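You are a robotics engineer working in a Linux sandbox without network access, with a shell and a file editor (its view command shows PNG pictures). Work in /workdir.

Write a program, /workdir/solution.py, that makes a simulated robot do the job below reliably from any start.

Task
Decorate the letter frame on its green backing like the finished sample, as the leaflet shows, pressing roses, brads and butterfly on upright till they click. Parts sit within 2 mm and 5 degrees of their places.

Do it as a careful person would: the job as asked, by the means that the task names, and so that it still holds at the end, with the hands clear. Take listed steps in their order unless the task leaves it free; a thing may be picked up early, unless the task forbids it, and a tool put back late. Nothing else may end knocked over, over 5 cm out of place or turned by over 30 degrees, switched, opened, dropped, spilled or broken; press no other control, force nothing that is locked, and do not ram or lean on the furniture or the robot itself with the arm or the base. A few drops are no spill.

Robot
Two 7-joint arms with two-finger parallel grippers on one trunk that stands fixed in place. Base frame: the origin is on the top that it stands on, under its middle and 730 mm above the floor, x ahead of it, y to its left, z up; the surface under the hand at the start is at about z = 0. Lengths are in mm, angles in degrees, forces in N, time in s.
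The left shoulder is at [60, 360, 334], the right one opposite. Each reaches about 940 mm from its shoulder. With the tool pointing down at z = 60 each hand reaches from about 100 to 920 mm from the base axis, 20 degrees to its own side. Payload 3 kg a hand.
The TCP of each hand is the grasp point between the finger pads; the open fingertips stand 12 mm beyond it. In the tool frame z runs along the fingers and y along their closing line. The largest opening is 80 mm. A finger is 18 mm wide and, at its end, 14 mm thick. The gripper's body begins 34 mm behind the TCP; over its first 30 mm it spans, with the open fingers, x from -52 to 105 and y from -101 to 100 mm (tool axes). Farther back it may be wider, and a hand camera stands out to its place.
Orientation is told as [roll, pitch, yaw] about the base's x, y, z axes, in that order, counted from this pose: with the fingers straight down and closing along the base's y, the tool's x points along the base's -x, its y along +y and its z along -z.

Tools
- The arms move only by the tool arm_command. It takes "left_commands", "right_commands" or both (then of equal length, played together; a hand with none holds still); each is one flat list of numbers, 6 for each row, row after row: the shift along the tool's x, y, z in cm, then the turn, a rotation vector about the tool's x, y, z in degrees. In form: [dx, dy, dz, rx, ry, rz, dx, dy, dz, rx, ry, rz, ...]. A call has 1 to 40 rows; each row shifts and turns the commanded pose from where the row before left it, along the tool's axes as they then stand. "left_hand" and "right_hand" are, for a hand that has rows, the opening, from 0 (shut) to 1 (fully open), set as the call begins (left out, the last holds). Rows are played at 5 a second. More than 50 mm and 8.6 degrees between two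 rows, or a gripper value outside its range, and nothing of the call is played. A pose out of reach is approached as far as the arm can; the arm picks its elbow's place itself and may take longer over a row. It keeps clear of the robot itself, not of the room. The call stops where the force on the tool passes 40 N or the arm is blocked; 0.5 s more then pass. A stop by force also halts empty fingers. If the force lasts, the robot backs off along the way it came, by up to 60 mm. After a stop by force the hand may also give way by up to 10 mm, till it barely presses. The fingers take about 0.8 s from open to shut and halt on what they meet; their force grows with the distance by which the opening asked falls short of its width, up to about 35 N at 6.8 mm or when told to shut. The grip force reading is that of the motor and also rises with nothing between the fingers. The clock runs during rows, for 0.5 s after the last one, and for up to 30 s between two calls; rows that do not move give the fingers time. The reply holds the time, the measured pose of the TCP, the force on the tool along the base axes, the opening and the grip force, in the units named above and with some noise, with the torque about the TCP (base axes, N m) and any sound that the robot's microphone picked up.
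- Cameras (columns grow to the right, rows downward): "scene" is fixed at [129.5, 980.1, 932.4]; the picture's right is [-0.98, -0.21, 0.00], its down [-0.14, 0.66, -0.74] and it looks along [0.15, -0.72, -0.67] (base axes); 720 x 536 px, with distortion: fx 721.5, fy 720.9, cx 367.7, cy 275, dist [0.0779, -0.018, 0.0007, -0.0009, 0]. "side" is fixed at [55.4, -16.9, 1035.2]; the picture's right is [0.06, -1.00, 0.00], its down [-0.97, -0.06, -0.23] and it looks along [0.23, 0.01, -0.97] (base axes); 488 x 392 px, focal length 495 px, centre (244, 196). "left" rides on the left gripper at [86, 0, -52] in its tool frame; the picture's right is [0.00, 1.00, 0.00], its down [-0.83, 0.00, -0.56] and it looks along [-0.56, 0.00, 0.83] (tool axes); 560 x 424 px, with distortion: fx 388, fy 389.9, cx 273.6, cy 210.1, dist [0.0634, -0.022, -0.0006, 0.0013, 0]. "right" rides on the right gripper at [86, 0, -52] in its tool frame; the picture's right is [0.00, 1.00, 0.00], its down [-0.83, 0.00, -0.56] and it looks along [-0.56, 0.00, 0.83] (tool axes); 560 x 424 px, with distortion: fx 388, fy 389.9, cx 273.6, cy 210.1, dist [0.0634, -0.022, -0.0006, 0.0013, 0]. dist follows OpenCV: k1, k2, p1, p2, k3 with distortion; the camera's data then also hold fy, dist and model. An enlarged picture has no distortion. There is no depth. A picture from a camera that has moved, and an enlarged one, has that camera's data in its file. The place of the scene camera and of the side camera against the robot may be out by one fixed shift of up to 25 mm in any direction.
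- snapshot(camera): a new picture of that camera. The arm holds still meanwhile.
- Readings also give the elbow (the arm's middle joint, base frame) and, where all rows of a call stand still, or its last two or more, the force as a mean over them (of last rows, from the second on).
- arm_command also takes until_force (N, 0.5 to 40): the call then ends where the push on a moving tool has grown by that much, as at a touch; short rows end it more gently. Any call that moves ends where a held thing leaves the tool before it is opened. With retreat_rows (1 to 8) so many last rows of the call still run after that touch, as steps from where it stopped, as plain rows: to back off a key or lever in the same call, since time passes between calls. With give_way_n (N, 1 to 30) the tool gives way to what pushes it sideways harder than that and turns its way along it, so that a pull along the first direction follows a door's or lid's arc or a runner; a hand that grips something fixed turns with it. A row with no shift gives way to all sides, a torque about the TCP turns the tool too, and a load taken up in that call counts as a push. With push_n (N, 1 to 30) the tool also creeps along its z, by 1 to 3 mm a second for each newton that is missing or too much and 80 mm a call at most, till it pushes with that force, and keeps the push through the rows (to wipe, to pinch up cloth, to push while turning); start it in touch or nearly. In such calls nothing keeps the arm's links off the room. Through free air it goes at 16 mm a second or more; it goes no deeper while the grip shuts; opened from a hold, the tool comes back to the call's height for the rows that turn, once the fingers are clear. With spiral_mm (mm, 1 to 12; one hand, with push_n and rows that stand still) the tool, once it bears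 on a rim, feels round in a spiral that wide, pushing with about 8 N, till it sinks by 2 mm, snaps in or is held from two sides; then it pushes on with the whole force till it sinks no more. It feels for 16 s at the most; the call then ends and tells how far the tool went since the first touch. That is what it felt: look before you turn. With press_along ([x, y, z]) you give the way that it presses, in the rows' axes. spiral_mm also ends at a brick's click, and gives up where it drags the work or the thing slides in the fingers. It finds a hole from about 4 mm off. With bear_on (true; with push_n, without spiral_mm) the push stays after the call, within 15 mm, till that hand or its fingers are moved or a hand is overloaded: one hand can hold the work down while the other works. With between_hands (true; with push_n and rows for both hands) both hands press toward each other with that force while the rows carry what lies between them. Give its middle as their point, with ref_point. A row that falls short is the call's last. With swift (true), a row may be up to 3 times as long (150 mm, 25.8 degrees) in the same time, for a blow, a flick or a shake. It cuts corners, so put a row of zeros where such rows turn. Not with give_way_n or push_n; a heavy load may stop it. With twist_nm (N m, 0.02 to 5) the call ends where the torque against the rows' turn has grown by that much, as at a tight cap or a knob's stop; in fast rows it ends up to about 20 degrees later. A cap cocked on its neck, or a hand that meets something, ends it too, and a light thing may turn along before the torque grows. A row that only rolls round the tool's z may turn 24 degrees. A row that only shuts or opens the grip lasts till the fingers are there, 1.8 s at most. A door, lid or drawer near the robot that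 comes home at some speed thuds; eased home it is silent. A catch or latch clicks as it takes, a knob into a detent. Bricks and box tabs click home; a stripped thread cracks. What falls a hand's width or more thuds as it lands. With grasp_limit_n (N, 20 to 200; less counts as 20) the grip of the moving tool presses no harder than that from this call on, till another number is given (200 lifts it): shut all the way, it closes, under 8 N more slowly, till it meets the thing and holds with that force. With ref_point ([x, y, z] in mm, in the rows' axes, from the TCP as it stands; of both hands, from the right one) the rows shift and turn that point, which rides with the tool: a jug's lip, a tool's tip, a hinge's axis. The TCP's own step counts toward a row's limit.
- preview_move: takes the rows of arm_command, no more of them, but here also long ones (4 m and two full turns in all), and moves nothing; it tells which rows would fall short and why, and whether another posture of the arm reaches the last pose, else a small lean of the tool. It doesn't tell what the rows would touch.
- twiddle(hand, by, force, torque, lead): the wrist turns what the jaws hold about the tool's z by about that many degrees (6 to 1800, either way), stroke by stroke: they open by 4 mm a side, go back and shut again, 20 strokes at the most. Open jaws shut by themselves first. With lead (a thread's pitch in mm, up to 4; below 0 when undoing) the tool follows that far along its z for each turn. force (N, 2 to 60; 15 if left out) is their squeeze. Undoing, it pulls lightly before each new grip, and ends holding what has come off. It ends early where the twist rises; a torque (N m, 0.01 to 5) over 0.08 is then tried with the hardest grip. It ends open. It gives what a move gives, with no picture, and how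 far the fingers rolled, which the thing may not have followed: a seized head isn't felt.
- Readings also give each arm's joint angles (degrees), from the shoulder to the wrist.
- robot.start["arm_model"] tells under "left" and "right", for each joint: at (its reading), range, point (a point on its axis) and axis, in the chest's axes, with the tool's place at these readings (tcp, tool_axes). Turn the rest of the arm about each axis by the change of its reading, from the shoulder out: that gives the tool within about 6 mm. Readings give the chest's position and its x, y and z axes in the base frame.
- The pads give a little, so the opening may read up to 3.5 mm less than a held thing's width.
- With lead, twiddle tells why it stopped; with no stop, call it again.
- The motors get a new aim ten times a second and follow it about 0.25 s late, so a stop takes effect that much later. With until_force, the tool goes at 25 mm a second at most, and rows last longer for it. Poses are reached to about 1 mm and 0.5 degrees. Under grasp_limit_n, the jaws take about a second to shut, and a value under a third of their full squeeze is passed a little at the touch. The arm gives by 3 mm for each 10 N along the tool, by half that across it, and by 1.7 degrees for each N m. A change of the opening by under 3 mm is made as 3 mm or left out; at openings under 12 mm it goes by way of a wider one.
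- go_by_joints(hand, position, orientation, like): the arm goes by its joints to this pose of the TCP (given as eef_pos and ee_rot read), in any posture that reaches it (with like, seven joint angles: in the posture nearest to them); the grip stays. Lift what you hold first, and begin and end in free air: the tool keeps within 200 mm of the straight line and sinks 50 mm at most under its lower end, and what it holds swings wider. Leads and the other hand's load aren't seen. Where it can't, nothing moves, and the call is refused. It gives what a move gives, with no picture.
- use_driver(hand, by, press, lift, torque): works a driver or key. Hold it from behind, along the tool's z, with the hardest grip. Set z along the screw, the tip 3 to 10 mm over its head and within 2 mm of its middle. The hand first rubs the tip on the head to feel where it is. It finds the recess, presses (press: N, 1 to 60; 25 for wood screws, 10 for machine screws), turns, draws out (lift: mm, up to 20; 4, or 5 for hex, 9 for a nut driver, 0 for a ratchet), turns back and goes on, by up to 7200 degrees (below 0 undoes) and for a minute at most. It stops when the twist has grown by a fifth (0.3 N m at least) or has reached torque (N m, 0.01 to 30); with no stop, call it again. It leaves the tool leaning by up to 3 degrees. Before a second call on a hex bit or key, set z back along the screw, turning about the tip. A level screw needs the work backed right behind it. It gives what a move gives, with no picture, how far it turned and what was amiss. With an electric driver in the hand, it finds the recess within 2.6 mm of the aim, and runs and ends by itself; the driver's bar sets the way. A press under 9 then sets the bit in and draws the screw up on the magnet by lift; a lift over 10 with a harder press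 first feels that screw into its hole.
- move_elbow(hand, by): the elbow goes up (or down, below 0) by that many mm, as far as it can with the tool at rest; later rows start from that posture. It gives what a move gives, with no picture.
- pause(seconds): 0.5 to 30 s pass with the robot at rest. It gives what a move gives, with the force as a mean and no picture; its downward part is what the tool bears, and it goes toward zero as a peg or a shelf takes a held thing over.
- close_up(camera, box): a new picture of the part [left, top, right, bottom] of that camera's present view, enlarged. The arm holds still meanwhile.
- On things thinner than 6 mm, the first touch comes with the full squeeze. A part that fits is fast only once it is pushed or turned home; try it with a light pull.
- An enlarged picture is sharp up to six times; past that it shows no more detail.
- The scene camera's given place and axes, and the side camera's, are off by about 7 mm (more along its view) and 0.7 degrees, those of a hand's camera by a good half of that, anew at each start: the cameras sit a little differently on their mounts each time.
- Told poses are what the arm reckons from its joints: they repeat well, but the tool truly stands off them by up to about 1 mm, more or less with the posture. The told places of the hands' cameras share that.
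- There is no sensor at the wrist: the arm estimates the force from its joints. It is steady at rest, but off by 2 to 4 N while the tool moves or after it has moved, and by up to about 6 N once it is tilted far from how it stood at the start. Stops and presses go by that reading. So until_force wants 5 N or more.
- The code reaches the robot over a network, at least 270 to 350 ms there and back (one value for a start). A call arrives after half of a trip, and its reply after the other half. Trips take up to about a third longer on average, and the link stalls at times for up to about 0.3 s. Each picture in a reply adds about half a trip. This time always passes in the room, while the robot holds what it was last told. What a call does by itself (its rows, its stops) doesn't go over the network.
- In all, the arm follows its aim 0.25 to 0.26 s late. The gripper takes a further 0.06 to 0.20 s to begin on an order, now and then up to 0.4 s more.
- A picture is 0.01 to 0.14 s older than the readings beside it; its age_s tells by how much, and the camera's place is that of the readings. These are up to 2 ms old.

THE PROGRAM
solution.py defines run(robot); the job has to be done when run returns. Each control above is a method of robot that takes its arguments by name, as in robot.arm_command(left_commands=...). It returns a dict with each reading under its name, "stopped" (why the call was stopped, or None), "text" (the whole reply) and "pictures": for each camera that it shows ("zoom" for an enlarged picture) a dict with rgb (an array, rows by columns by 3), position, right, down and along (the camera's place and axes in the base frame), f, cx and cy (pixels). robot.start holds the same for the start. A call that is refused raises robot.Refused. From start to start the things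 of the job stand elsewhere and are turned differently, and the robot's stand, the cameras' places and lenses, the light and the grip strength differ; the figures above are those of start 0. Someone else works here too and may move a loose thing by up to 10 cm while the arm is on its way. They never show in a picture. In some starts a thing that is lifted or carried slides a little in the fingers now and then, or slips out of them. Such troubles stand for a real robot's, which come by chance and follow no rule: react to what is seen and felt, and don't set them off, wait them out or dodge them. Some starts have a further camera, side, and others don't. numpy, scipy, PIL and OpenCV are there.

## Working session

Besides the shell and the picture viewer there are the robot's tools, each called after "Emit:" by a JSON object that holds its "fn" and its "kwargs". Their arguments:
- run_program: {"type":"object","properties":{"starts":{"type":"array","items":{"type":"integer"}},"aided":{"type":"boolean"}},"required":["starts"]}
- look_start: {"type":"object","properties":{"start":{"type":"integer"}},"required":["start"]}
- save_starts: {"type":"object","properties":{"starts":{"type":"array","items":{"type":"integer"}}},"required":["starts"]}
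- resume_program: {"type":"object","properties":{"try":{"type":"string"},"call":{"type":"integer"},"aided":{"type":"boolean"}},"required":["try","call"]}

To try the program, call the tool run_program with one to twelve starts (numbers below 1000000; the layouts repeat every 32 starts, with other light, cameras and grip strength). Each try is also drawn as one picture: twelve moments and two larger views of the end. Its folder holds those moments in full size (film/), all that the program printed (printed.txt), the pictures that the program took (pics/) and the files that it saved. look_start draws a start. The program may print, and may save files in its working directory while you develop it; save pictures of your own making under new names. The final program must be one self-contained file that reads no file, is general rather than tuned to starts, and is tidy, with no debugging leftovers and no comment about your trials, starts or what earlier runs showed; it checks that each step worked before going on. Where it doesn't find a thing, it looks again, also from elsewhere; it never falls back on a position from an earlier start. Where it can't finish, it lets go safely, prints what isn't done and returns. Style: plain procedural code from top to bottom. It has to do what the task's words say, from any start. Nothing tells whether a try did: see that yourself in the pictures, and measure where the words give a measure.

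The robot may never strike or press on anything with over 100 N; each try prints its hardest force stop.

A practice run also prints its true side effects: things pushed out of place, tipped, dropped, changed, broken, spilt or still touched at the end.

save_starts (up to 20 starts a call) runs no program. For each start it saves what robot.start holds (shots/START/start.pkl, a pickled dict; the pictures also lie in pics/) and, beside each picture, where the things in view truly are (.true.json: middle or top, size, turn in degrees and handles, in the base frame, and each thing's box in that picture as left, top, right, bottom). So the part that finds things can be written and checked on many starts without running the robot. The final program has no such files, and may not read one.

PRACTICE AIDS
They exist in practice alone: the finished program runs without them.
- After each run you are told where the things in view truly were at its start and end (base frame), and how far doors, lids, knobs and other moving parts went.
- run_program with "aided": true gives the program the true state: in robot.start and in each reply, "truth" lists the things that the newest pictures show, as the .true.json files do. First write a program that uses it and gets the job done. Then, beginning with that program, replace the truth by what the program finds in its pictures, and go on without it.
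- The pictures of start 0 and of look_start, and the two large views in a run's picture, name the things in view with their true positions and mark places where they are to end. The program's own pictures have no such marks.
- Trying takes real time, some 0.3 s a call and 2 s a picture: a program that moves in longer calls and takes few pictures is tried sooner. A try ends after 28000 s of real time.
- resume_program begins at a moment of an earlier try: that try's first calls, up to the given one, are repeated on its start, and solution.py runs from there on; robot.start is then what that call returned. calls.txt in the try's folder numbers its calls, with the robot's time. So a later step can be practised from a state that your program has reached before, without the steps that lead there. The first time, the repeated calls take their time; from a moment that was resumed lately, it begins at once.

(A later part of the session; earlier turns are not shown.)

```bash
cd /workdir && cat src/60_planning.py src/70_handling.py
```

```text
# ---------------------------------------------------------------- choosing a grip

HOVER, STATION = 45.0, 130.0
LEANS = (0, 25, 45, 54, -11, -22)


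def way_out(R):
    """The direction in which open fingers leave a part: upward, within the plane of their pads."""
    return R @ unit((UP @ R - [0, 0, 1]) * [1, 0, 1])


def station(p, R):
    """The tool's place from which the camera looks down on a grip."""
    return p + STATION * way_out(R) - 15 * R[:, 0]


def hand_boxes(width, opening):
    """Boxes, in the tool's axes and to one side, that cover a finger between shut and open, and the gripper's body."""
    near, far = width / 2, opening / 2
    return np.array([[(-9, near, -10), (9, far + 14, 12)], [(-10, near + 8, -22), (10, far + 22, -6)],
                     [(-10, near + 13, -40), (10, far + 29, -16)], [(-24, 0, -110), (24, 101, -34)],
                     [(-52, 0, -75), (-24, 17, -44.5)], [(66, 0, -75), (106, 21, -33)]])


def ground_gap(job, p, R, width, opening):
    """How far the hand's lowest corner stays over whatever surface lies under it, at a grip and just before it."""
    boxes = hand_boxes(width, opening)
    corners = np.array([(x, side * y, z) for low, high in boxes for x in (low[0], high[0])
                        for y in np.linspace(low[1], high[1], 3) for z in (high[2],) for side in (1, -1)]) @ R.T + p
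    corners = corners[:, None] + np.outer((0, 3, 6), way_out(R))
    return (corners[..., 2] - level_at(job, corners, 2.0)).min()


def obstacles(job, but):
    """Points on all parts but one, and on the frame's pegs."""
    parts = [part for part in job.loose + seated_parts(job)[1:] if part is not but]
    points = [np.r_[SHAPES[part.kind].cloud[::2], SHAPES[part.kind].top[::2, :3]] @ part.R.T + part.p for part in parts]
    frame = job.seats[0].part
    return np.concatenate(points + [np.array(FRAME_PEGS) @ frame.R.T + frame.p if frame else np.zeros((0, 3))])


def part_gap(points, p, R, width, opening):
    """How near the hand comes to these points, at a grip and on its way there."""
    points = points[(points[:, 2] > p[2] - 20) & (norm(points[:, :2] - p[:2], axis=1) < 130)]
    q = (points - p - np.array([0, 12, 24])[:, None, None] * way_out(R)) @ R
    q[..., 1] = abs(q[..., 1])
    return min(box_distance(q, low, high).min(initial=20.0) for low, high in hand_boxes(width, opening))


def crowding(gap):
    return 10 * max(1 - gap / 5, 0) ** 2 + 25 * (gap < 0.7)


def levelled(R):
    return twist(unit(np.cross(R[:, 2], UP)) * tilt_of(R)) @ R


def grips_on_tipped(part):
    """Grips round the waist of a round part that lies tipped over, best of all across its axis."""
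    spec = KINDS[part.kind]
    for angle, lean in product(range(0, 360, 15), LEANS):
        R, crosswise = tool_axes(heading(part.R[:, 2]) + angle, lean), angle % 180 == 0
        across = np.array([-0.5, 0.5]) * spec.grips[0][3] if crosswise else spec.shape.cloud @ part.R.T @ R[:, 1]
        middle = part.p + spec.waist * part.R[:, 2]
        middle += R[:, 1] * ((across.min() + across.max()) / 2 - (middle - part.p) @ R[:, 1])
        yield SimpleNamespace(p=middle - R @ (-3, 0, 8), R=R, width=np.ptp(across), spare=3.0, square=False, cost=2.0 * (not crosswise))


def grips_on(part):
    """Every way to grip a part where it lies: the tool's pose, the width, how far it may be raised, and whether it is square."""
    spec, flat = KINDS[part.kind], tilt_of(part.R) <= 13
    if spec.waist and not flat:
        yield from grips_on_tipped(part)
        return
    for (u, v, angle, width, drawback), flip, lean in product(spec.grips, (-90, 90), LEANS):
        for axes in [part.R] if flat else [part.R, levelled(part.R)]:
            R, square = axes @ tool_axes(angle + flip, lean), lean == 0 and flat and not drawback
            level = spec.tips[1] if square else spec.tips[0]
            p = part.p + part.R @ (u, v, level) - R @ (-9 * np.clip(lean / 35, -1, 1), 0, FINGERTIP)
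            yield SimpleNamespace(p=p, R=R, width=width, spare=spec.tips[2] - level, square=square, cost=drawback + 3.0 * (axes is not part.R))


def held_as(part, p, R):
    """A part's pose in the axes of a tool at this pose."""
    return (part.p - p) @ R, R.T @ part.R


def tool_for(hold, p, R):
    """The tool's pose that brings a part, held like this, to a pose."""
    return p - R @ hold[1].T @ hold[0], R @ hold[1].T


def seat_pose(job, seat):
    base = job.backing if seat.base == "backing" else job.seats[0].part
    return base.p + base.R @ seat.place, base.R


def righting(axis):
    """The lean that stands a held part up best, given its axis in the tool's axes, and the tilt that remains."""
    lean = np.clip(wrap(np.degrees(np.arctan2(axis[0], -axis[2])) - 15) + 15, -22, 52)
    return lean, np.degrees(np.arccos(np.clip(tool_axes(0, lean)[2] @ axis, -1, 1)))


def reach_cost(job, hand, p, R, width, near=REST):
    """How hard it is for an arm to work at a pose and at its station; and the posture for the station."""
    J, cost = best_posture(job, hand, p, R, near, -40, 0.3, width + 9)
    if cost > 100:
        return np.inf, None
    J, above = best_posture(job, hand, station(p, R), R, J, 0, 6, width + 9)
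    return cost + above / 2, J


def alike(plan, hand, grip, degrees):
    return plan.hand == hand and np.trace(grip.R @ plan.R.T) > 1 + 2 * np.cos(np.radians(degrees))


def best_plan(job, part, seat, liked=None, liking=0.0):
    """The best hand and grip to take a part straight to its seat, or else to a free spot where it will lie better.

    Plans like a given one get a bonus, so that the choice does not waver with each new picture.
    """
    points, goal = obstacles(job, part), seat_pose(job, seat)
    grips = []
    for grip in grips_on(part):
        places = [grip.p + shift * grip.R[:, 0] for shift in ((0, 4, -4) if grip.square and KINDS[part.kind].waist else (0,))]
        lifts = [max(0.8 - ground_gap(job, p, grip.R, grip.width, grip.width + 9), 0) for p in places]
        lift, index = min(lifts), np.argmin(lifts)
        grip.p = places[index] + lift * UP
        grip.cost += (index > 0) + lift / 2 + 20 * max(lift - grip.spare, 0)
        if grip.cost < 60:
            grip.cost += crowding(part_gap(points, grip.p, grip.R, grip.width, grip.width + 9))
            grips.append(grip)
    plans = []
    for grip in grips:
        hold = held_as(part, grip.p, grip.R)
        for hand in job.calibrated:
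            failures = sum(alike(failed, hand, grip, 12) and norm(failed.p - grip.p) < 12 for failed in job.failures)
            cost = grip.cost + (hand != job.hand) + 10 * failures - liking * bool(liked and alike(liked, hand, grip, 25))
            plans.append(SimpleNamespace(**{**vars(grip), "cost": cost + 18 + 6 * seat.detours + righting(hold[1][:, 2])[1] / 3}, hand=hand, turns=None))
            for spin in range(0, 360, KINDS[part.kind].period if part.kind == "collar" else 30 if part.kind == "pearl" else 360):
                if grip.square:
                    p, R = tool_for(hold, goal[0], goal[1] @ turn(2, spin))
                    plans.append(SimpleNamespace(**{**vars(grip), "cost": cost}, hand=hand, turns=turn(2, spin), goal=(p, R)))
    best = SimpleNamespace(cost=160.0)
    for plan in sorted(plans, key=lambda plan: plan.cost):
        if plan.turns is not None and plan.cost < best.cost:
            plan.cost += crowding(part_gap(points, *plan.goal, plan.width, plan.width + 5))
        if plan.turns is not None and plan.cost < best.cost:
            plan.cost += reach_cost(job, plan.hand, *plan.goal, plan.width)[0]
        if plan.cost < best.cost:
            cost, plan.posture = reach_cost(job, plan.hand, plan.p, plan.R, plan.width)
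            plan.cost += cost
            best = min(best, plan, key=lambda plan: plan.cost)
    if best.cost >= 160:
        lose(job, part, part.p)
        raise Setback(f"there is no way to grip the {part.kind}")
    return best


def free_spot(job, hand, part, hold, width):
    """The tool's pose for laying a held part down, as upright as may be, where both hands get at it well."""
    shape, lean = SHAPES[part.kind], righting(hold[1][:, 2])[0]
    points = obstacles(job, part)
    spots = np.array([(u, v, -8) for u in range(-330, 331, 15) for v in range(-150, 121, 15)]) @ job.backing.R.T + job.backing.p
    rim = spots[:, None] + np.c_[circle(min(shape.radius, 110) + 22, count=16), np.zeros(16)]
    uneven = (level_at(job, rim) != 6).mean(1) + (level_at(job, spots) != 6)
    room = np.min([norm(spots - other.p, axis=1) - SHAPES[other.kind].radius for other in job.loose if other is not part]
                  + [np.full(len(spots), 200.0)], 0) - shape.radius
    from_feet = np.min([column_distance(side, spots) for side in HANDS] + [room_distance(job, spots) + 40], 0)
    costs = 60 * uneven + np.maximum(50 - room, 0) / 2 + np.maximum(130 - from_feet, 0) / 8 + norm(spots - middle_of(part), axis=1) / 200
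    choices = []
    for index in np.argsort(costs)[:12:2]:
        for yaw in range(0, 360, 30):
            R = tool_axes(yaw, lean)
            p = resting(shape, R @ hold[1], spots[index]) - R @ hold[0]
            p = p + UP * max(1.0 - ground_gap(job, p, R, width, width + 9), 0.3)
            cost, J = reach_cost(job, hand, p, R, width, joints_now(job, hand))
            choices.append((cost + costs[index] + crowding(part_gap(points, p, R, width, width + 9)), p, R, J))
    cost, p, R, J = min(choices, key=lambda choice: choice[0])
    if J is None:
        raise Setback("there is no free spot within reach")
    return p, R, J
# ---------------------------------------------------------------- picking up and laying down

FIRM_HOLD = [3, 3, 6, 1.5, 1.5, 1.5]
SOFT_HOLD = [3, 3, 6, 1.5, 1.5, 10]
LOOSE_HOLD = [0.7, 0.7, 0.7, 0.05, 0.05, 0.01]


def look_at(job, hand, part):
    """An enlarged picture of a part, in which the others count as hidden unless they lie lower on the work."""
    others = [other for other in job.loose if other is not part] + [
        other for other in seated_parts(job)[1:] if other is not part and other.p[2] > part.p[2] - 4]
    return without(photograph(job, hand, middle_of(part), 2.4 * SHAPES[part.kind].radius + 30), others, 1.0)


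def recognise(job, part, view):
    """Finds a part anew near its known place, in a picture from above."""
    point = grounded(job, middle_of(part))
    seen = spot_frame(view) if part.kind == "frame" else identify(view, [part.kind], point, 8)
    unmoved = guess_near(view, part.kind, part.p, part.R)
    if unmoved.share > 0.5 and unmoved.merit > (seen.merit if seen else 13):
        seen = unmoved
    if part.kind != "frame" and (not seen or seen.share < 0.6 or seen.off > 0.18):
        seen = max([guess for guess in (seen, identify(view, SMALL_KINDS, point, 8)) if guess], key=merit_of, default=None)
    if not seen or seen.kind != part.kind:
        lose(job, part, part.p)
        if seen:
            note_part(job, seen)
        raise Setback(f"the {part.kind} is not where it was seen")
    part.p, part.R = seen.p, seen.R


def settle(job, views, part):
    """Takes a part to lie flat where it nearly does so, unless it may be bridging the mat's edge."""
    shape = SHAPES[part.kind]
    points = shape.cloud @ part.R.T + part.p
    levels = np.r_[level_at(job, points, 2), level_at(job, points, -2)]
    even = np.ptp(levels) == 0
    if levels.max() < 10 and tilt_of(part.R) < (13 if KINDS[part.kind].waist else 6 * even):
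        R = levelled(part.R)
        p = resting(shape, R, np.r_[middle_of(part)[:2], levels[0]]) if even else middle_of(part) - R @ shape.middle
        part.p, part.R, _ = refine(views, shape, p, R, [0, 0, 1.2 if even else 0.1, 50, 50, 0], FINE_STEPS)


def rise(job, hand):
    """Takes a hand that is low down back up to where it can swing freely."""
    p, R = pose(job, hand)
    legs = []
    if p[2] < 62:
        p = p + 25 * (UP if job.held else way_out(R))
        legs.append((p, R, 60))
    if p[2] < 125:
        p = p + way_out(R) * (145 - p[2]) / way_out(R)[2] - 15 * R[:, 0]
        slide(job, hand, legs + [(p, R, 150)], 1)
        if pose(job, hand)[0][2] < 90:
            reach_by_joints(job, hand, p, R, joints_now(job, hand))


def approach(job, part, seat):
    """Brings a hand over a part, measures how it lies, and gives the plan for gripping it."""
    plan = best_plan(job, part, seat)
    for liking in (5, 15, 30, 50):
        hand, job.trying = plan.hand, plan
        go_to(job, hand, station(plan.p, plan.R), plan.R, plan.posture)
        if KINDS[part.kind].soft:
            play(job, hand, [STILL] * 5, 80)
        views = [look_at(job, hand, part)]
        recognise(job, part, views[0])
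        plan = best_plan(job, part, seat, plan, liking)
        if alike(job.trying, plan.hand, plan, 25):
            move(job, hand, plan.p + HOVER * way_out(plan.R), plan.R, opening=round(plan.width + 9))
            views.append(look_at(job, hand, part))
            part.share = measure(views, part)
            if min(appraise(view, part.kind, part.p, part.R).share for view in views) < 0.3:
                lose(job, part, part.p)
                raise Setback(f"the {part.kind} does not show as it should")
            settle(job, views, part)
            plan, job.trying = best_plan(job, part, seat, plan, liking + 6), plan
            if alike(job.trying, plan.hand, plan, 25):
                return plan
            rise(job, hand)
    raise Setback(f"there is no settled way to grip the {part.kind}")


def follow_hand(job):
    """Keeps the pose of the held part up to date."""
    p, R = pose(job, job.hand)
    job.held.p, job.held.R = p + R @ job.held.hold[0], R @ job.held.hold[1]


def load_balls(part):
    """Balls, in the tool's axes, that cover a held part."""
    shape = SHAPES[part.kind]
    cells = np.unique(np.rint(np.r_[shape.cloud, shape.top[:, :3]][:, :2] / 24), axis=0) * 24
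    centres = np.c_[cells, np.full(len(cells), shape.middle[2])] @ part.hold[1].T + part.hold[0]
    return np.c_[np.full(len(cells), 7), centres, np.full(len(cells), 16)]


def firm_hold(part):
    return SOFT_HOLD if KINDS[part.kind].soft else FIRM_HOLD


def shape_in_hand(job):
    """The held part's form; a soft one is squashed along the closing line."""
    part, shape = job.held, SHAPES[job.held.kind]
    if not KINDS[part.kind].soft:
        return shape
    line = part.hold[1][1]
    squash = np.eye(3) - np.clip(1 - opening_now(job, job.hand) / part.width, 0, 0.3) * np.outer(line, line)
    return SimpleNamespace(**{**vars(shape), "cloud": shape.cloud @ squash, "top": np.c_[shape.top[:, :3] @ squash, shape.top[:, 3:]]})


def sense_hold(job, firmness, share_before=0.0):
    """Looks at the part in the fingers and learns how it sits there; gives how far it has shifted and tipped.

    If it has moved or shows worse than before, it is looked for as having slid down or swung between the pads.
    """
    part, shape = job.held, shape_in_hand(job)
    follow_hand(job)
    view = photograph(job, job.hand, middle_of(part), 2.2 * shape.radius + 20)
    tcp, axes = view.tool

    def fit(firmness, drop=0, pitch=0):
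        swung = twist(pitch * axes[:, 1])
        p, R, share = refine([view], shape, tcp + swung @ (part.p - tcp) - drop * UP, swung @ part.R, firmness)
        return SimpleNamespace(p=p, R=R, share=share, shift=norm(p + R @ shape.middle - middle_of(part)))

    best = fit(firmness)
    if best.share < max(share_before - 0.12, 0.4) or share_before and best.shift > 1:
        best = max([best] + [fit(LOOSE_HOLD, drop, pitch) for drop in (0, 3, 6) for pitch in (0, -14, 14)], key=lambda fit: fit.share)
    tipped = tilt_of(part.R.T @ best.R)
    if best.share > 0.3:
        part.p, part.R = best.p, best.R
    part.hold, part.share = held_as(part, tcp, axes), best.share
    return best.shift, tipped


def shut_gently(job, hand, width):
    """Shuts the fingers to a width, and a millimetre further each time till they feel a soft part; tells whether they do.

    The jaws make no step under 3 mm, so they open a little between two tries.
    """
    for opening in round(width) - np.arange(4):
        play(job, hand, [STILL] * 7, opening, grasp_limit_n=25)
        for _ in range(3):
            play(job, hand, [STILL])
            if job.now[hand + "_finger_force"] > 0.35:
                return True
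        play(job, hand, [STILL] * 4, opening + 5)
    return False


def pick_up(job, part, plan):
    """Grips a part as planned, learns how it sits in the fingers, and lifts it."""
    hand, spec, job.trying = plan.hand, KINDS[part.kind], plan
    legs = [(plan.p + HOVER * way_out(plan.R), plan.R, 25), (plan.p + 6 * way_out(plan.R), plan.R, 25), (plan.p, plan.R, 15)]
    touched = descend(job, hand, legs, 1.5, opening=round(plan.width + 9))
    if norm(pose(job, hand)[0] - plan.p) > 3:
        raise Setback(f"the fingers did not get down to the {part.kind}")
    if touched:
        slide(job, hand, [(pose(job, hand)[0] + 0.8 * UP, plan.R, 25)])
    if spec.soft:
        holds, part.width = shut_gently(job, hand, plan.width - spec.squeeze), plan.width
    else:
        play(job, hand, [STILL] * 7, plan.width - spec.squeeze, grasp_limit_n=spec.force)
        part.width = opening_now(job, hand) + 1.3
        holds = part.width > 7.5 and job.now[hand + "_finger_force"] > 1 and (abs(part.width - plan.width) < 4.5 or not plan.square)
    if not holds:
        raise Setback(f"the fingers did not close on the {part.kind} as they should")
    part.grip = opening_now(job, hand)
    p, R = pose(job, hand)
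    part.p = part.p + R[:, 1] * ((p - plan.p) @ R[:, 1])
    job.held, part.hold = part, held_as(part, p, R)
    sense_hold(job, firm_hold(part) if plan.square else LOOSE_HOLD)
    job.load[hand], job.trying = load_balls(part), None
    rise(job, hand)


def release(job):
    """Opens the fingers a little and draws them away from the part."""
    hand, part = job.hand, job.held
    follow_hand(job)
    job.held, job.load[hand] = None, NO_LOAD
    play(job, hand, [STILL] * 3, max(part.width + 5, opening_now(job, hand) + 5))
    draw_back(job, hand)


def draw_back(job, hand):
    """Draws the fingers straight out from a part, up to about the height of hovering."""
    p, R = pose(job, hand)
    slide(job, hand, [(p + 24 * way_out(R), R, 40), (p + (HOVER + 5) * way_out(R), R, 130)], 1)
    job.aim[hand] = pose(job, hand)


def lay_down(job):
    """Lays the held part on a free spot of the mat, as upright as the grip allows."""
    hand, part = job.hand, job.held
    play(job, hand, [STILL])
    sense_hold(job, LOOSE_HOLD, part.share)
    p, R, posture = free_spot(job, hand, part, part.hold, part.width)
    go_to(job, hand, station(p, R), R, posture)
    move(job, hand, p + HOVER * UP, R)
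    descend(job, hand, [(p + 10 * UP, R, 25), (p, R, 12)], 2.5)
    release(job)
    rise(job, hand)
```

```bash
cd /workdir && cat src/80_seating.py src/90_run.py dev_head.py build.py lg.sh
```

```text
# ---------------------------------------------------------------- setting parts on their pegs

PRESS_FORCE = 30.0
FEELING = np.r_[[(0, 0)], circle(1.4, count=6)[[0, 3, 1, 4, 2, 5]], circle(2.6, count=6) @ turn(2, 30)[:2, :2]]


def look_past_load(job):
    follow_hand(job)
    return without(photograph(job, job.hand), [job.held], 3.0)


def misplacement(job, seat, part):
    """How far a part is from its seat: sideways, in height at its worst point, and in turn."""
    p, R = seat_pose(job, seat)
    cloud = SHAPES[part.kind].cloud
    heights = (cloud @ part.R.T + part.p - p)[:, 2] - cloud[:, 2]
    return norm((middle_of(part) - p)[:2]), abs(heights).max(), abs(wrap(heading(R.T @ part.R[:, 0]), KINDS[part.kind].period))


def in_place(job, seat, part):
    aside, height, turned = misplacement(job, seat, part)
    return aside < 2.2 and height < 3.2 and turned < 3.8


def lower_onto_pegs(job, seat, p, R):
    """Lowers the held part onto its pegs; while it stands on top of them, lifts it and tries a little to the side."""
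    hand, play_room = job.hand, 3.2 if KINDS[seat.kind].press else 2.6
    depth = -0.3 if seat.kind == "letter" else 0.8
    for offset in FEELING:
        goal = p + np.r_[offset, 0]
        legs = [(goal + (seat.rise + 3.5) * UP, R, 25), (goal - depth * UP, R, 10)]
        if offset.any():
            slide(job, hand, [(job.aim[hand][0] + 3 * UP, R, 15), legs.pop(0)])
        if not descend(job, hand, legs, play_room + depth) or pose(job, hand)[0][2] - p[2] < play_room:
            return
    raise Setback(f"the {seat.kind} does not find its pegs")


def press_home(job, hand, deepest):
    """Presses straight down, a little harder each time, till there is a click or the tool sinks too deep; then eases off."""
    lowest = pose(job, hand)[0][2] - 13
    while not job.clicked and pose(job, hand)[0][2] > deepest:
        (p, R), missing = job.aim[hand], PRESS_FORCE - job.now[hand + "_wrist_force"][2]
        if missing < 1 or p[2] < lowest or slide(job, hand, [(p - np.clip(0.3 * missing, 1, 3) * UP, R, 8)], 2):
            break
    p, R = job.aim[hand]
    slide(job, hand, [(p + max(pose(job, hand)[0][2] - 1.3 - p[2], 0) * UP, R, 20)], 1)


def inspect(job, seat, part):
    """Measures a part that was just let go, from close by and from above, first of all as sitting on its seat."""
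    views = [look_at(job, job.hand, part)]
    rise(job, job.hand)
    views.append(look_at(job, job.hand, part))
    p, R, _ = refine(views, SHAPES[part.kind], seat_pose(job, seat)[0], levelled(part.R), [0.3, 0.3, 0.5, 0.3, 0.3, 0.02], FINE_STEPS)
    seated = np.mean([appraise(view, part.kind, p, R).share for view in views])
    part.share = measure(views, part)
    if seated > part.share - 0.05:
        part.p, part.R, part.share = p, R, seated


def mount(job, seat, turns):
    """Carries the held part to its seat, sets it on its pegs and looks how it sits."""
    hand, part = job.hand, job.held

    def goal():
        p, R = seat_pose(job, seat)
        return tool_for(part.hold, p, R @ turns)

    p, R = goal()
    posture = reach_cost(job, hand, p, R, part.width, joints_now(job, hand))[1]
    if posture is None:
        raise Setback(f"the seat of the {part.kind} is out of reach with this grip")
    go_to(job, hand, station(p, R), R, posture)
    views = [look_past_load(job)]
    locate_work(job, views, 3)
    p, R = goal()
    move(job, hand, p + HOVER * UP, R)
    views.append(look_past_load(job))
    if not locate_work(job, views, 1.5) and part.kind != "frame":
        job.work_in_doubt = True
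        raise Setback("the frame does not show where it should be")
    share = part.share
    shift, tipped = sense_hold(job, firm_hold(part), share)
    if shift > 3.5 or tipped > 7 or part.share < max(share - 0.25, 0.3):
        raise Setback(f"the {part.kind} has slid in the fingers")
    p, R = goal()
    lower_onto_pegs(job, seat, p, R)
    if KINDS[part.kind].press == "held":
        press_home(job, hand, min(p[2] - 0.6, pose(job, hand)[0][2] - 1.5))
    release(job)
    inspect(job, seat, part)


def press_from_above(job, seat, part):
    """Presses a part that sits on its peg with the shut fingertips, and looks how it then sits."""
    hand, R = job.hand, tool_axes(heading(-pose(job, job.hand)[1][:, 0]))
    p = np.r_[middle_of(part)[:2], seat_pose(job, seat)[0][2] + SHAPES[part.kind].cloud[:, 2].max() + FINGERTIP]
    move(job, hand, p + 25 * UP, R, opening=0)
    descend(job, hand, [(p + 6 * UP, R, 25), (p - 3 * UP, R, 8)], 7)
    press_home(job, hand, p[2] - 9)
    draw_back(job, hand)
    play(job, hand, [STILL] * 3, 50)
    inspect(job, seat, part)
# ---------------------------------------------------------------- the job

def new_job(robot):
    """All that the program knows and learns."""
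    pictures = robot.start["pictures"]
    job = SimpleNamespace(
        robot=robot, now=robot.start, random=np.random.default_rng(0), hand="left", held=None, trying=None,
        fixed_cameras=[pictures[name]["position"] for name in ("scene", "side") if name in pictures],
        backing=SimpleNamespace(kind="backing", p=np.array([350.0, 110, 14]), R=turn(2, -90)),
        seats=[SimpleNamespace(kind=kind, base=base, place=np.array(place, float), rise=rise, part=None, detours=0, flaw=None)
               for kind, base, place, rise in DESIGN],
        loose=[], failures=[], calibrated=[], lost_at=None, clicked=False, work_in_doubt=False,
        lens={hand: {key: pictures[hand][key] for key in ("f", "cx", "cy")} for hand in HANDS},
        load={hand: NO_LOAD for hand in HANDS}, fix={hand: np.zeros(6) for hand in HANDS},
        cast={hand: np.zeros(2) for hand in HANDS}, bias={hand: np.zeros(3) for hand in HANDS})
    job.aim = {hand: pose(job, hand) for hand in HANDS}
    return job


def attempt(step, *arguments, tries=2):
    """Runs a step until it comes off, a few times at most; tells whether it did."""
    for _ in range(tries):
        try:
            step(*arguments)
            return True
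        except Setback as trouble:
            print(f"Setback: {trouble}")
    return False


def free_hand(job):
    """Gets the working hand clear, and lays down what it still holds."""
    if not job.held and opening_now(job, job.hand) < 70:
        play(job, job.hand, [STILL] * 3, opening_now(job, job.hand) + 8)
    rise(job, job.hand)
    if job.held:
        lay_down(job)


def set_down_here(job):
    """Lowers the held part straight down till it touches, and lets go."""
    p, R = pose(job, job.hand)
    descend(job, job.hand, [(p - min(p[2] - 12, 190) * UP, R, 25)], 2.5)
    release(job)
    rise(job, job.hand)


def recover(job):
    """After a setback: remembers the grip that failed, frees the hand, and finds the work again if need be."""
    if job.trying:
        job.failures.append(job.trying)
        job.trying = None
    if not attempt(free_hand, job, tries=3) and job.held:
        attempt(set_down_here, job, tries=1)
    if job.work_in_doubt:
        job.work_in_doubt = not attempt(find_work, job)


def advance(job, seat, part):
    """Takes a loose part to its seat, or to a free spot where it will lie better; tells whether it now sits."""
    clicks = KINDS[seat.kind].press
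    plan = approach(job, part, seat)
    if not in_place(job, seat, part) and not (job.clicked and misplacement(job, seat, part)[0] < 4):
        pick_up(job, part, plan)
        if plan.turns is None:
            seat.detours += 1
            lay_down(job)
            return False
        mount(job, seat, plan.turns)
    if clicks and not job.clicked and part.share > 0.3 and in_place(job, seat, part):
        press_from_above(job, seat, part)
    if not (clicks and job.clicked or part.share > 0.3 and in_place(job, seat, part)):
        raise Setback(f"the {part.kind} does not sit on its pegs")
    if clicks and not job.clicked:
        seat.flaw = "gave no click"
    elif misplacement(job, seat, part)[2] > 5:
        seat.flaw = "seems to sit turned"
    return True


def fill(job, seat):
    """Gets a part onto one seat, looking for it and trying anew as needed."""
    job.clicked = False
    for _ in range(12):
        part = loose_part(job, seat.kind)
        if not part:
            return
        try:
            if advance(job, seat, part):
                forget(job, part)
                part.p, part.R = seat_pose(job, seat)[0], levelled(part.R)
                seat.part, job.trying = part, None
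                rise(job, job.hand)
                return
        except Setback as trouble:
            print(f"Setback: {trouble}")
            recover(job)


def can_take_part(job, seat):
    """Whether all that lies under a seat is there."""
    collars = [other for other in job.seats if other.kind == "collar" and norm(other.place + 8 * UP - seat.place) < 1]
    return seat is job.seats[0] or all(other.part for other in job.seats[:1] + collars)


def check_unfastened(job):
    """Looks whether the swirls and the letter, which only rest on their pegs, are still in place."""
    hand = stand_to_see(job, job.calibrated, job.backing.p, NEARER)[0]
    locate_work(job, [photograph(job, hand)], 3)
    for seat in job.seats[1:4]:
        if seat.part:
            seen = guess_near(look_at(job, hand, seat.part), seat.kind, *seat_pose(job, seat))
            aside, _, turned = misplacement(job, seat, seen)
            if seen.share < 0.3 or aside > 3.5 or turned > 8:
                lose(job, seat.part, seen.p)
                seat.part = None


def run(robot):
    job = new_job(robot)
    if attempt(find_backing, job):
        for hand in HANDS:
            if attempt(calibrate_hand, job, hand):
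                sweep(job, hand)
    if job.calibrated:
        for seat in job.seats:
            if can_take_part(job, seat):
                fill(job, seat)
        if job.seats[0].part and attempt(check_unfastened, job):
            for seat in job.seats[1:4]:
                if not seat.part:
                    fill(job, seat)
    for hand in HANDS:
        attempt(park, job, hand)
    flaws = [f"the {seat.kind} at {seat.place[:2].tolist()} {seat.flaw if seat.part else 'is missing'}"
             for seat in job.seats if seat.flaw or not seat.part]
    print("Not done: " + "; ".join(flaws) if flaws else "All parts are in place.")
import pickle,time,os,builtins,traceback
LOG=open('log.txt','a'); VF=open('views.pkl','ab'); TILES=[]; DEV=SimpleNamespace(n=0,job=None,t0=time.time())
np.set_printoptions(suppress=True,linewidth=200,precision=2)
def print(*a,**k): builtins.print(*a,**k,file=LOG,flush=True)
def r1(a,n=1): return str(np.round(np.asarray(a,float),n).tolist()).replace(' ','')
class Spy:
    def __init__(s,r): s.r=r; s.start=r.start; s.n=0; s.Refused=r.Refused
    def __getattr__(s,k):
        def f(**a):
            s.n+=1
            try: r=getattr(s.r,k)(**a)
            except s.Refused as e: print('REFUSED',k,e,{q:v for q,v in a.items() if 'commands' not in q}); raise
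            if k in('snapshot','close_up','preview_move'): return r
            h=a.get('hand') or ('left' if 'left_commands' in a else 'right')
            extra=[l for l in r['text'].split('\n') if not l.startswith(('t:','left_','right_','chest','left joints allow','right joints allow'))]
            opts={k:round(v,2) if isinstance(v,float) else v for k,v in a.items() if k not in('hand','position','orientation','like') and 'commands' not in k}
            print(f"  [{s.n}] t{r.get('t')} {k[:3]} {h[0]} {r.get(h+'_eef_pos')} {r.get(h+'_ee_rot')} F{r.get(h+'_wrist_force')} o{r.get(h+'_opening')}/{r.get(h+'_finger_force')}".replace(', ',','),r1(r.get(h+'_joint angles'),0).replace('.0','') if k[0]=='g' else '',opts or '',*extra,'STOP' if r['stopped'] else '')
            return r
        return f
def hook(name,after=None,before=None):
    f=globals()[name]
    def g(*a,**k):
        b=before(*a,**k) if before else None
        r=f(*a,**k)
        if after: after(r,b,*a,**k)
        return r
    globals()[name]=g
def tile(v,kind,p,R,text,size=200):
    px,n,d=expected_edges(v,SHAPES[kind],p,R); c=(px.min(0)+px.max(0))/2; k=size/(np.ptp(px,axis=0).max()*1.3+6)
    if kind in('frame','backing'): c,k=np.array([280,210]),size/560
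    im=cv2.warpAffine(np.ascontiguousarray(v.rgb[...,::-1]),np.array([[k,0,size/2-c[0]*k],[0,k,size/2-c[1]*k]]),(size,size),flags=cv2.INTER_CUBIC)
    im=np.uint8(np.clip(255*(im/max(np.percentile(im,98),1))**.85,0,255))
    for q,r in zip((px-c)*k+size/2,d): cv2.circle(im,tuple(np.round(np.clip(q,-999,999)*8).astype(int).tolist()),4,(255,255,0) if r else (255,0,0),-1,cv2.LINE_AA,3)
    cv2.putText(im,f'{v.n} {text}',(2,12),0,.42,(0,0,0),3); cv2.putText(im,f'{v.n} {text}',(2,12),0,.42,(255,255,255))
    os.makedirs('tiles',exist_ok=True); cv2.imwrite(f'tiles/{v.n:03d}_{text.split()[0]}.png',im)
def desc(p): return f'{p.kind} {r1(p.p)} yaw {heading(p.R[:,0]):.1f} tilt {tilt_of(p.R):.1f}'
def a_job(job,b,robot): job.robot=Spy(robot); DEV.job=job
def a_photo(v,b,job,hand,*a):
    DEV.n+=1; v.n=DEV.n; DEV.view=v
    pickle.dump(dict({k:x for k,x in vars(v).items() if k not in('tones','slopes','hidden','directions','rgb')},png=cv2.imencode('.png',v.rgb)[1],hand=hand,fix=job.fix[hand],call=job.robot.n,
        parts=[(q.kind,q.p,q.R) for q in job.loose],seated=[(q.kind,q.p,q.R) for q in seated_parts(job)],backing=(job.backing.p,job.backing.R)),VF); VF.flush()
def a_ident(r,b,v,kinds,point,reach):
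    print('ident',v.n,len(kinds),r1(point,0),r and f'{desc(r)} m{r.merit:.0f} s{r.share:.2f} o{r.off:.2f}')
    if r: tile(v,r.kind,r.p,r.R,'id '+r.kind)
def a_measure(r,b,views,part):
    print('measure',[v.n for v in views],desc(part),f's{r:.2f} moved',r1(part.p-b[0],2),r1(twist_of(part.R@b[1].T)))
    for v in views: tile(v,part.kind,part.p,part.R,'ms '+part.kind)
def a_settle(r,b,job,views,part):
    if part.p is not b[0]: print('settle',desc(part))
def a_hold(r,b,job,*a):
    h=job.held.hold; m=SHAPES[job.held.kind].middle
    print('hold',DEV.view.n,job.held.kind,'shift',r1(h[0]+h[1]@m-b[0]-b[1]@m,2),'turn',r1(twist_of(h[1]@b[1].T)),f's{job.held.share:.2f}','at',r1(h[0]),'axis',r1(h[1][:,2],3)); tile(DEV.view,job.held.kind,job.held.p,job.held.R,'hold')
def a_board(r,b,job,q,views,*a):
    print('base',[v.n for v in views],q.kind,r1(r[0],2),round(heading(r[1][:,0]),2),'moved',r1(r[0]-q.p,2),f's{r[2]:.2f}'); tile(views[-1],q.kind,r[0],r[1],'base')
def a_plan(p,b,job,part,seat,*a): print('plan',part.kind,p.hand,r1(p.p),'yaw',round(heading(-p.R[:,0])),'lean',round(np.degrees(np.arctan2(p.R[2,0],-p.R[2,2]))),'w',round(p.width,1),'cost',round(p.cost,1),'direct' if p.turns is not None else 'STAGE')
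def a_fill(r,b,job,seat):
    e=''
    if seat.part:
        p,R=seat_pose(job,seat); q=seat.part; e=f"{r1((q.p-p)@R,2)} yaw {wrap(heading(R.T@q.R[:,0]),KINDS[q.kind].period):.1f} tilt {tilt_of(q.R):.1f} {r1(misplacement(job,seat,q))} s{q.share:.2f} {seat.flaw or ''}"
    print('SEAT',seat.kind,r1(seat.place,0),'t',job.now['t'],'real',round(time.time()-DEV.t0),'cpu',round(time.process_time()),'call',job.robot.n,'OK' if seat.part else 'MISSING',e)
hook('new_job',a_job); hook('photograph',a_photo); hook('identify',a_ident)
hook('measure',a_measure,lambda v,p:(p.p,p.R)); hook('settle',a_settle,lambda j,v,p:(p.p,p.R)); hook('sense_hold',a_hold,lambda job,*a:job.held.hold)
hook('fit_board',a_board); hook('best_plan',a_plan); hook('fill',a_fill)
hook('lower_onto_pegs',None,lambda job,seat,p,R:print('goal',r1(p-job.bias[job.hand])))
hook('inspect',lambda r,b,job,seat,part:print('inspect',desc(part),f's{part.share:.2f}',r1(misplacement(job,seat,part)),'clicked' if job.clicked else ''))
hook('calibrate_hand',lambda r,b,job,h:print('CAL',h,job.fix[h],job.bias[h],job.cast[h],job.backing.p))
hook('sweep',lambda r,b,job,h:print('LOOSE',len(job.loose),[(p.kind,r1(p.p,0),round(tilt_of(p.R)),round(p.merit)) for p in job.loose]))
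_run=run
def run(robot):
    try: _run(robot)
    except BaseException: print(traceback.format_exc()); builtins.print(traceback.format_exc()[-600:])
def a_recover(job):
    DEV.setbacks=getattr(DEV,'setbacks',0)+1
    if DEV.setbacks>DEV.most or job.now['t']>DEV.longest: raise KeyboardInterrupt('too many setbacks')
DEV.most=10; DEV.longest=1500
hook('recover',None,a_recover)
def b_fill(job,seat):
    pickle.dump((job.robot.n,[s is seat for s in job.seats].index(True),pickle.dumps({k:v for k,v in vars(job).items() if k not in('robot','now')})),SF); SF.flush()
SF=open('states.pkl','ab')
hook('fill',None,b_fill)
import glob,sys
def source(skip=()):
    return '\n\n'.join(open(f).read().rstrip()+'\n' for f in sorted(glob.glob('/workdir/src/*.py')) if not any(k in f for k in skip))
def load():
    import types; m=types.ModuleType('sol'); exec(compile(source(),'sol','exec'),m.__dict__); return m
if __name__=='__main__':
    s=source()
    for f in sys.argv[1:]: s+='\n\n'+open(f).read()
    open('/workdir/solution.py','w').write(s)
#!/bin/bash
# lg.sh run 'from-pattern' nlines [skip]
awk -v pat="$2" '$0~pat{f=1} f' /workdir/runs/*$1/log.txt | grep -v '^ident.*None' | sed 's/hardest press[^:]*: [0-9]* N//;s/stops so far: [0-9]*\(, the hardest at [0-9]* N\)\?//;s/; the commanded pose is now the measured one//;s/\.0\([],]\)/\1/g;s/(the readings are from after the stop)//;s/  */ /g' | tail -n +$((${4:-0}+1)) | head -$3 | cut -c1-${W:-230}
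```

```bash
cd /workdir && python3 build.py dev_head.py && python3 -c "import ast;ast.parse(open('solution.py').read())"
```

```text
(no output)
```

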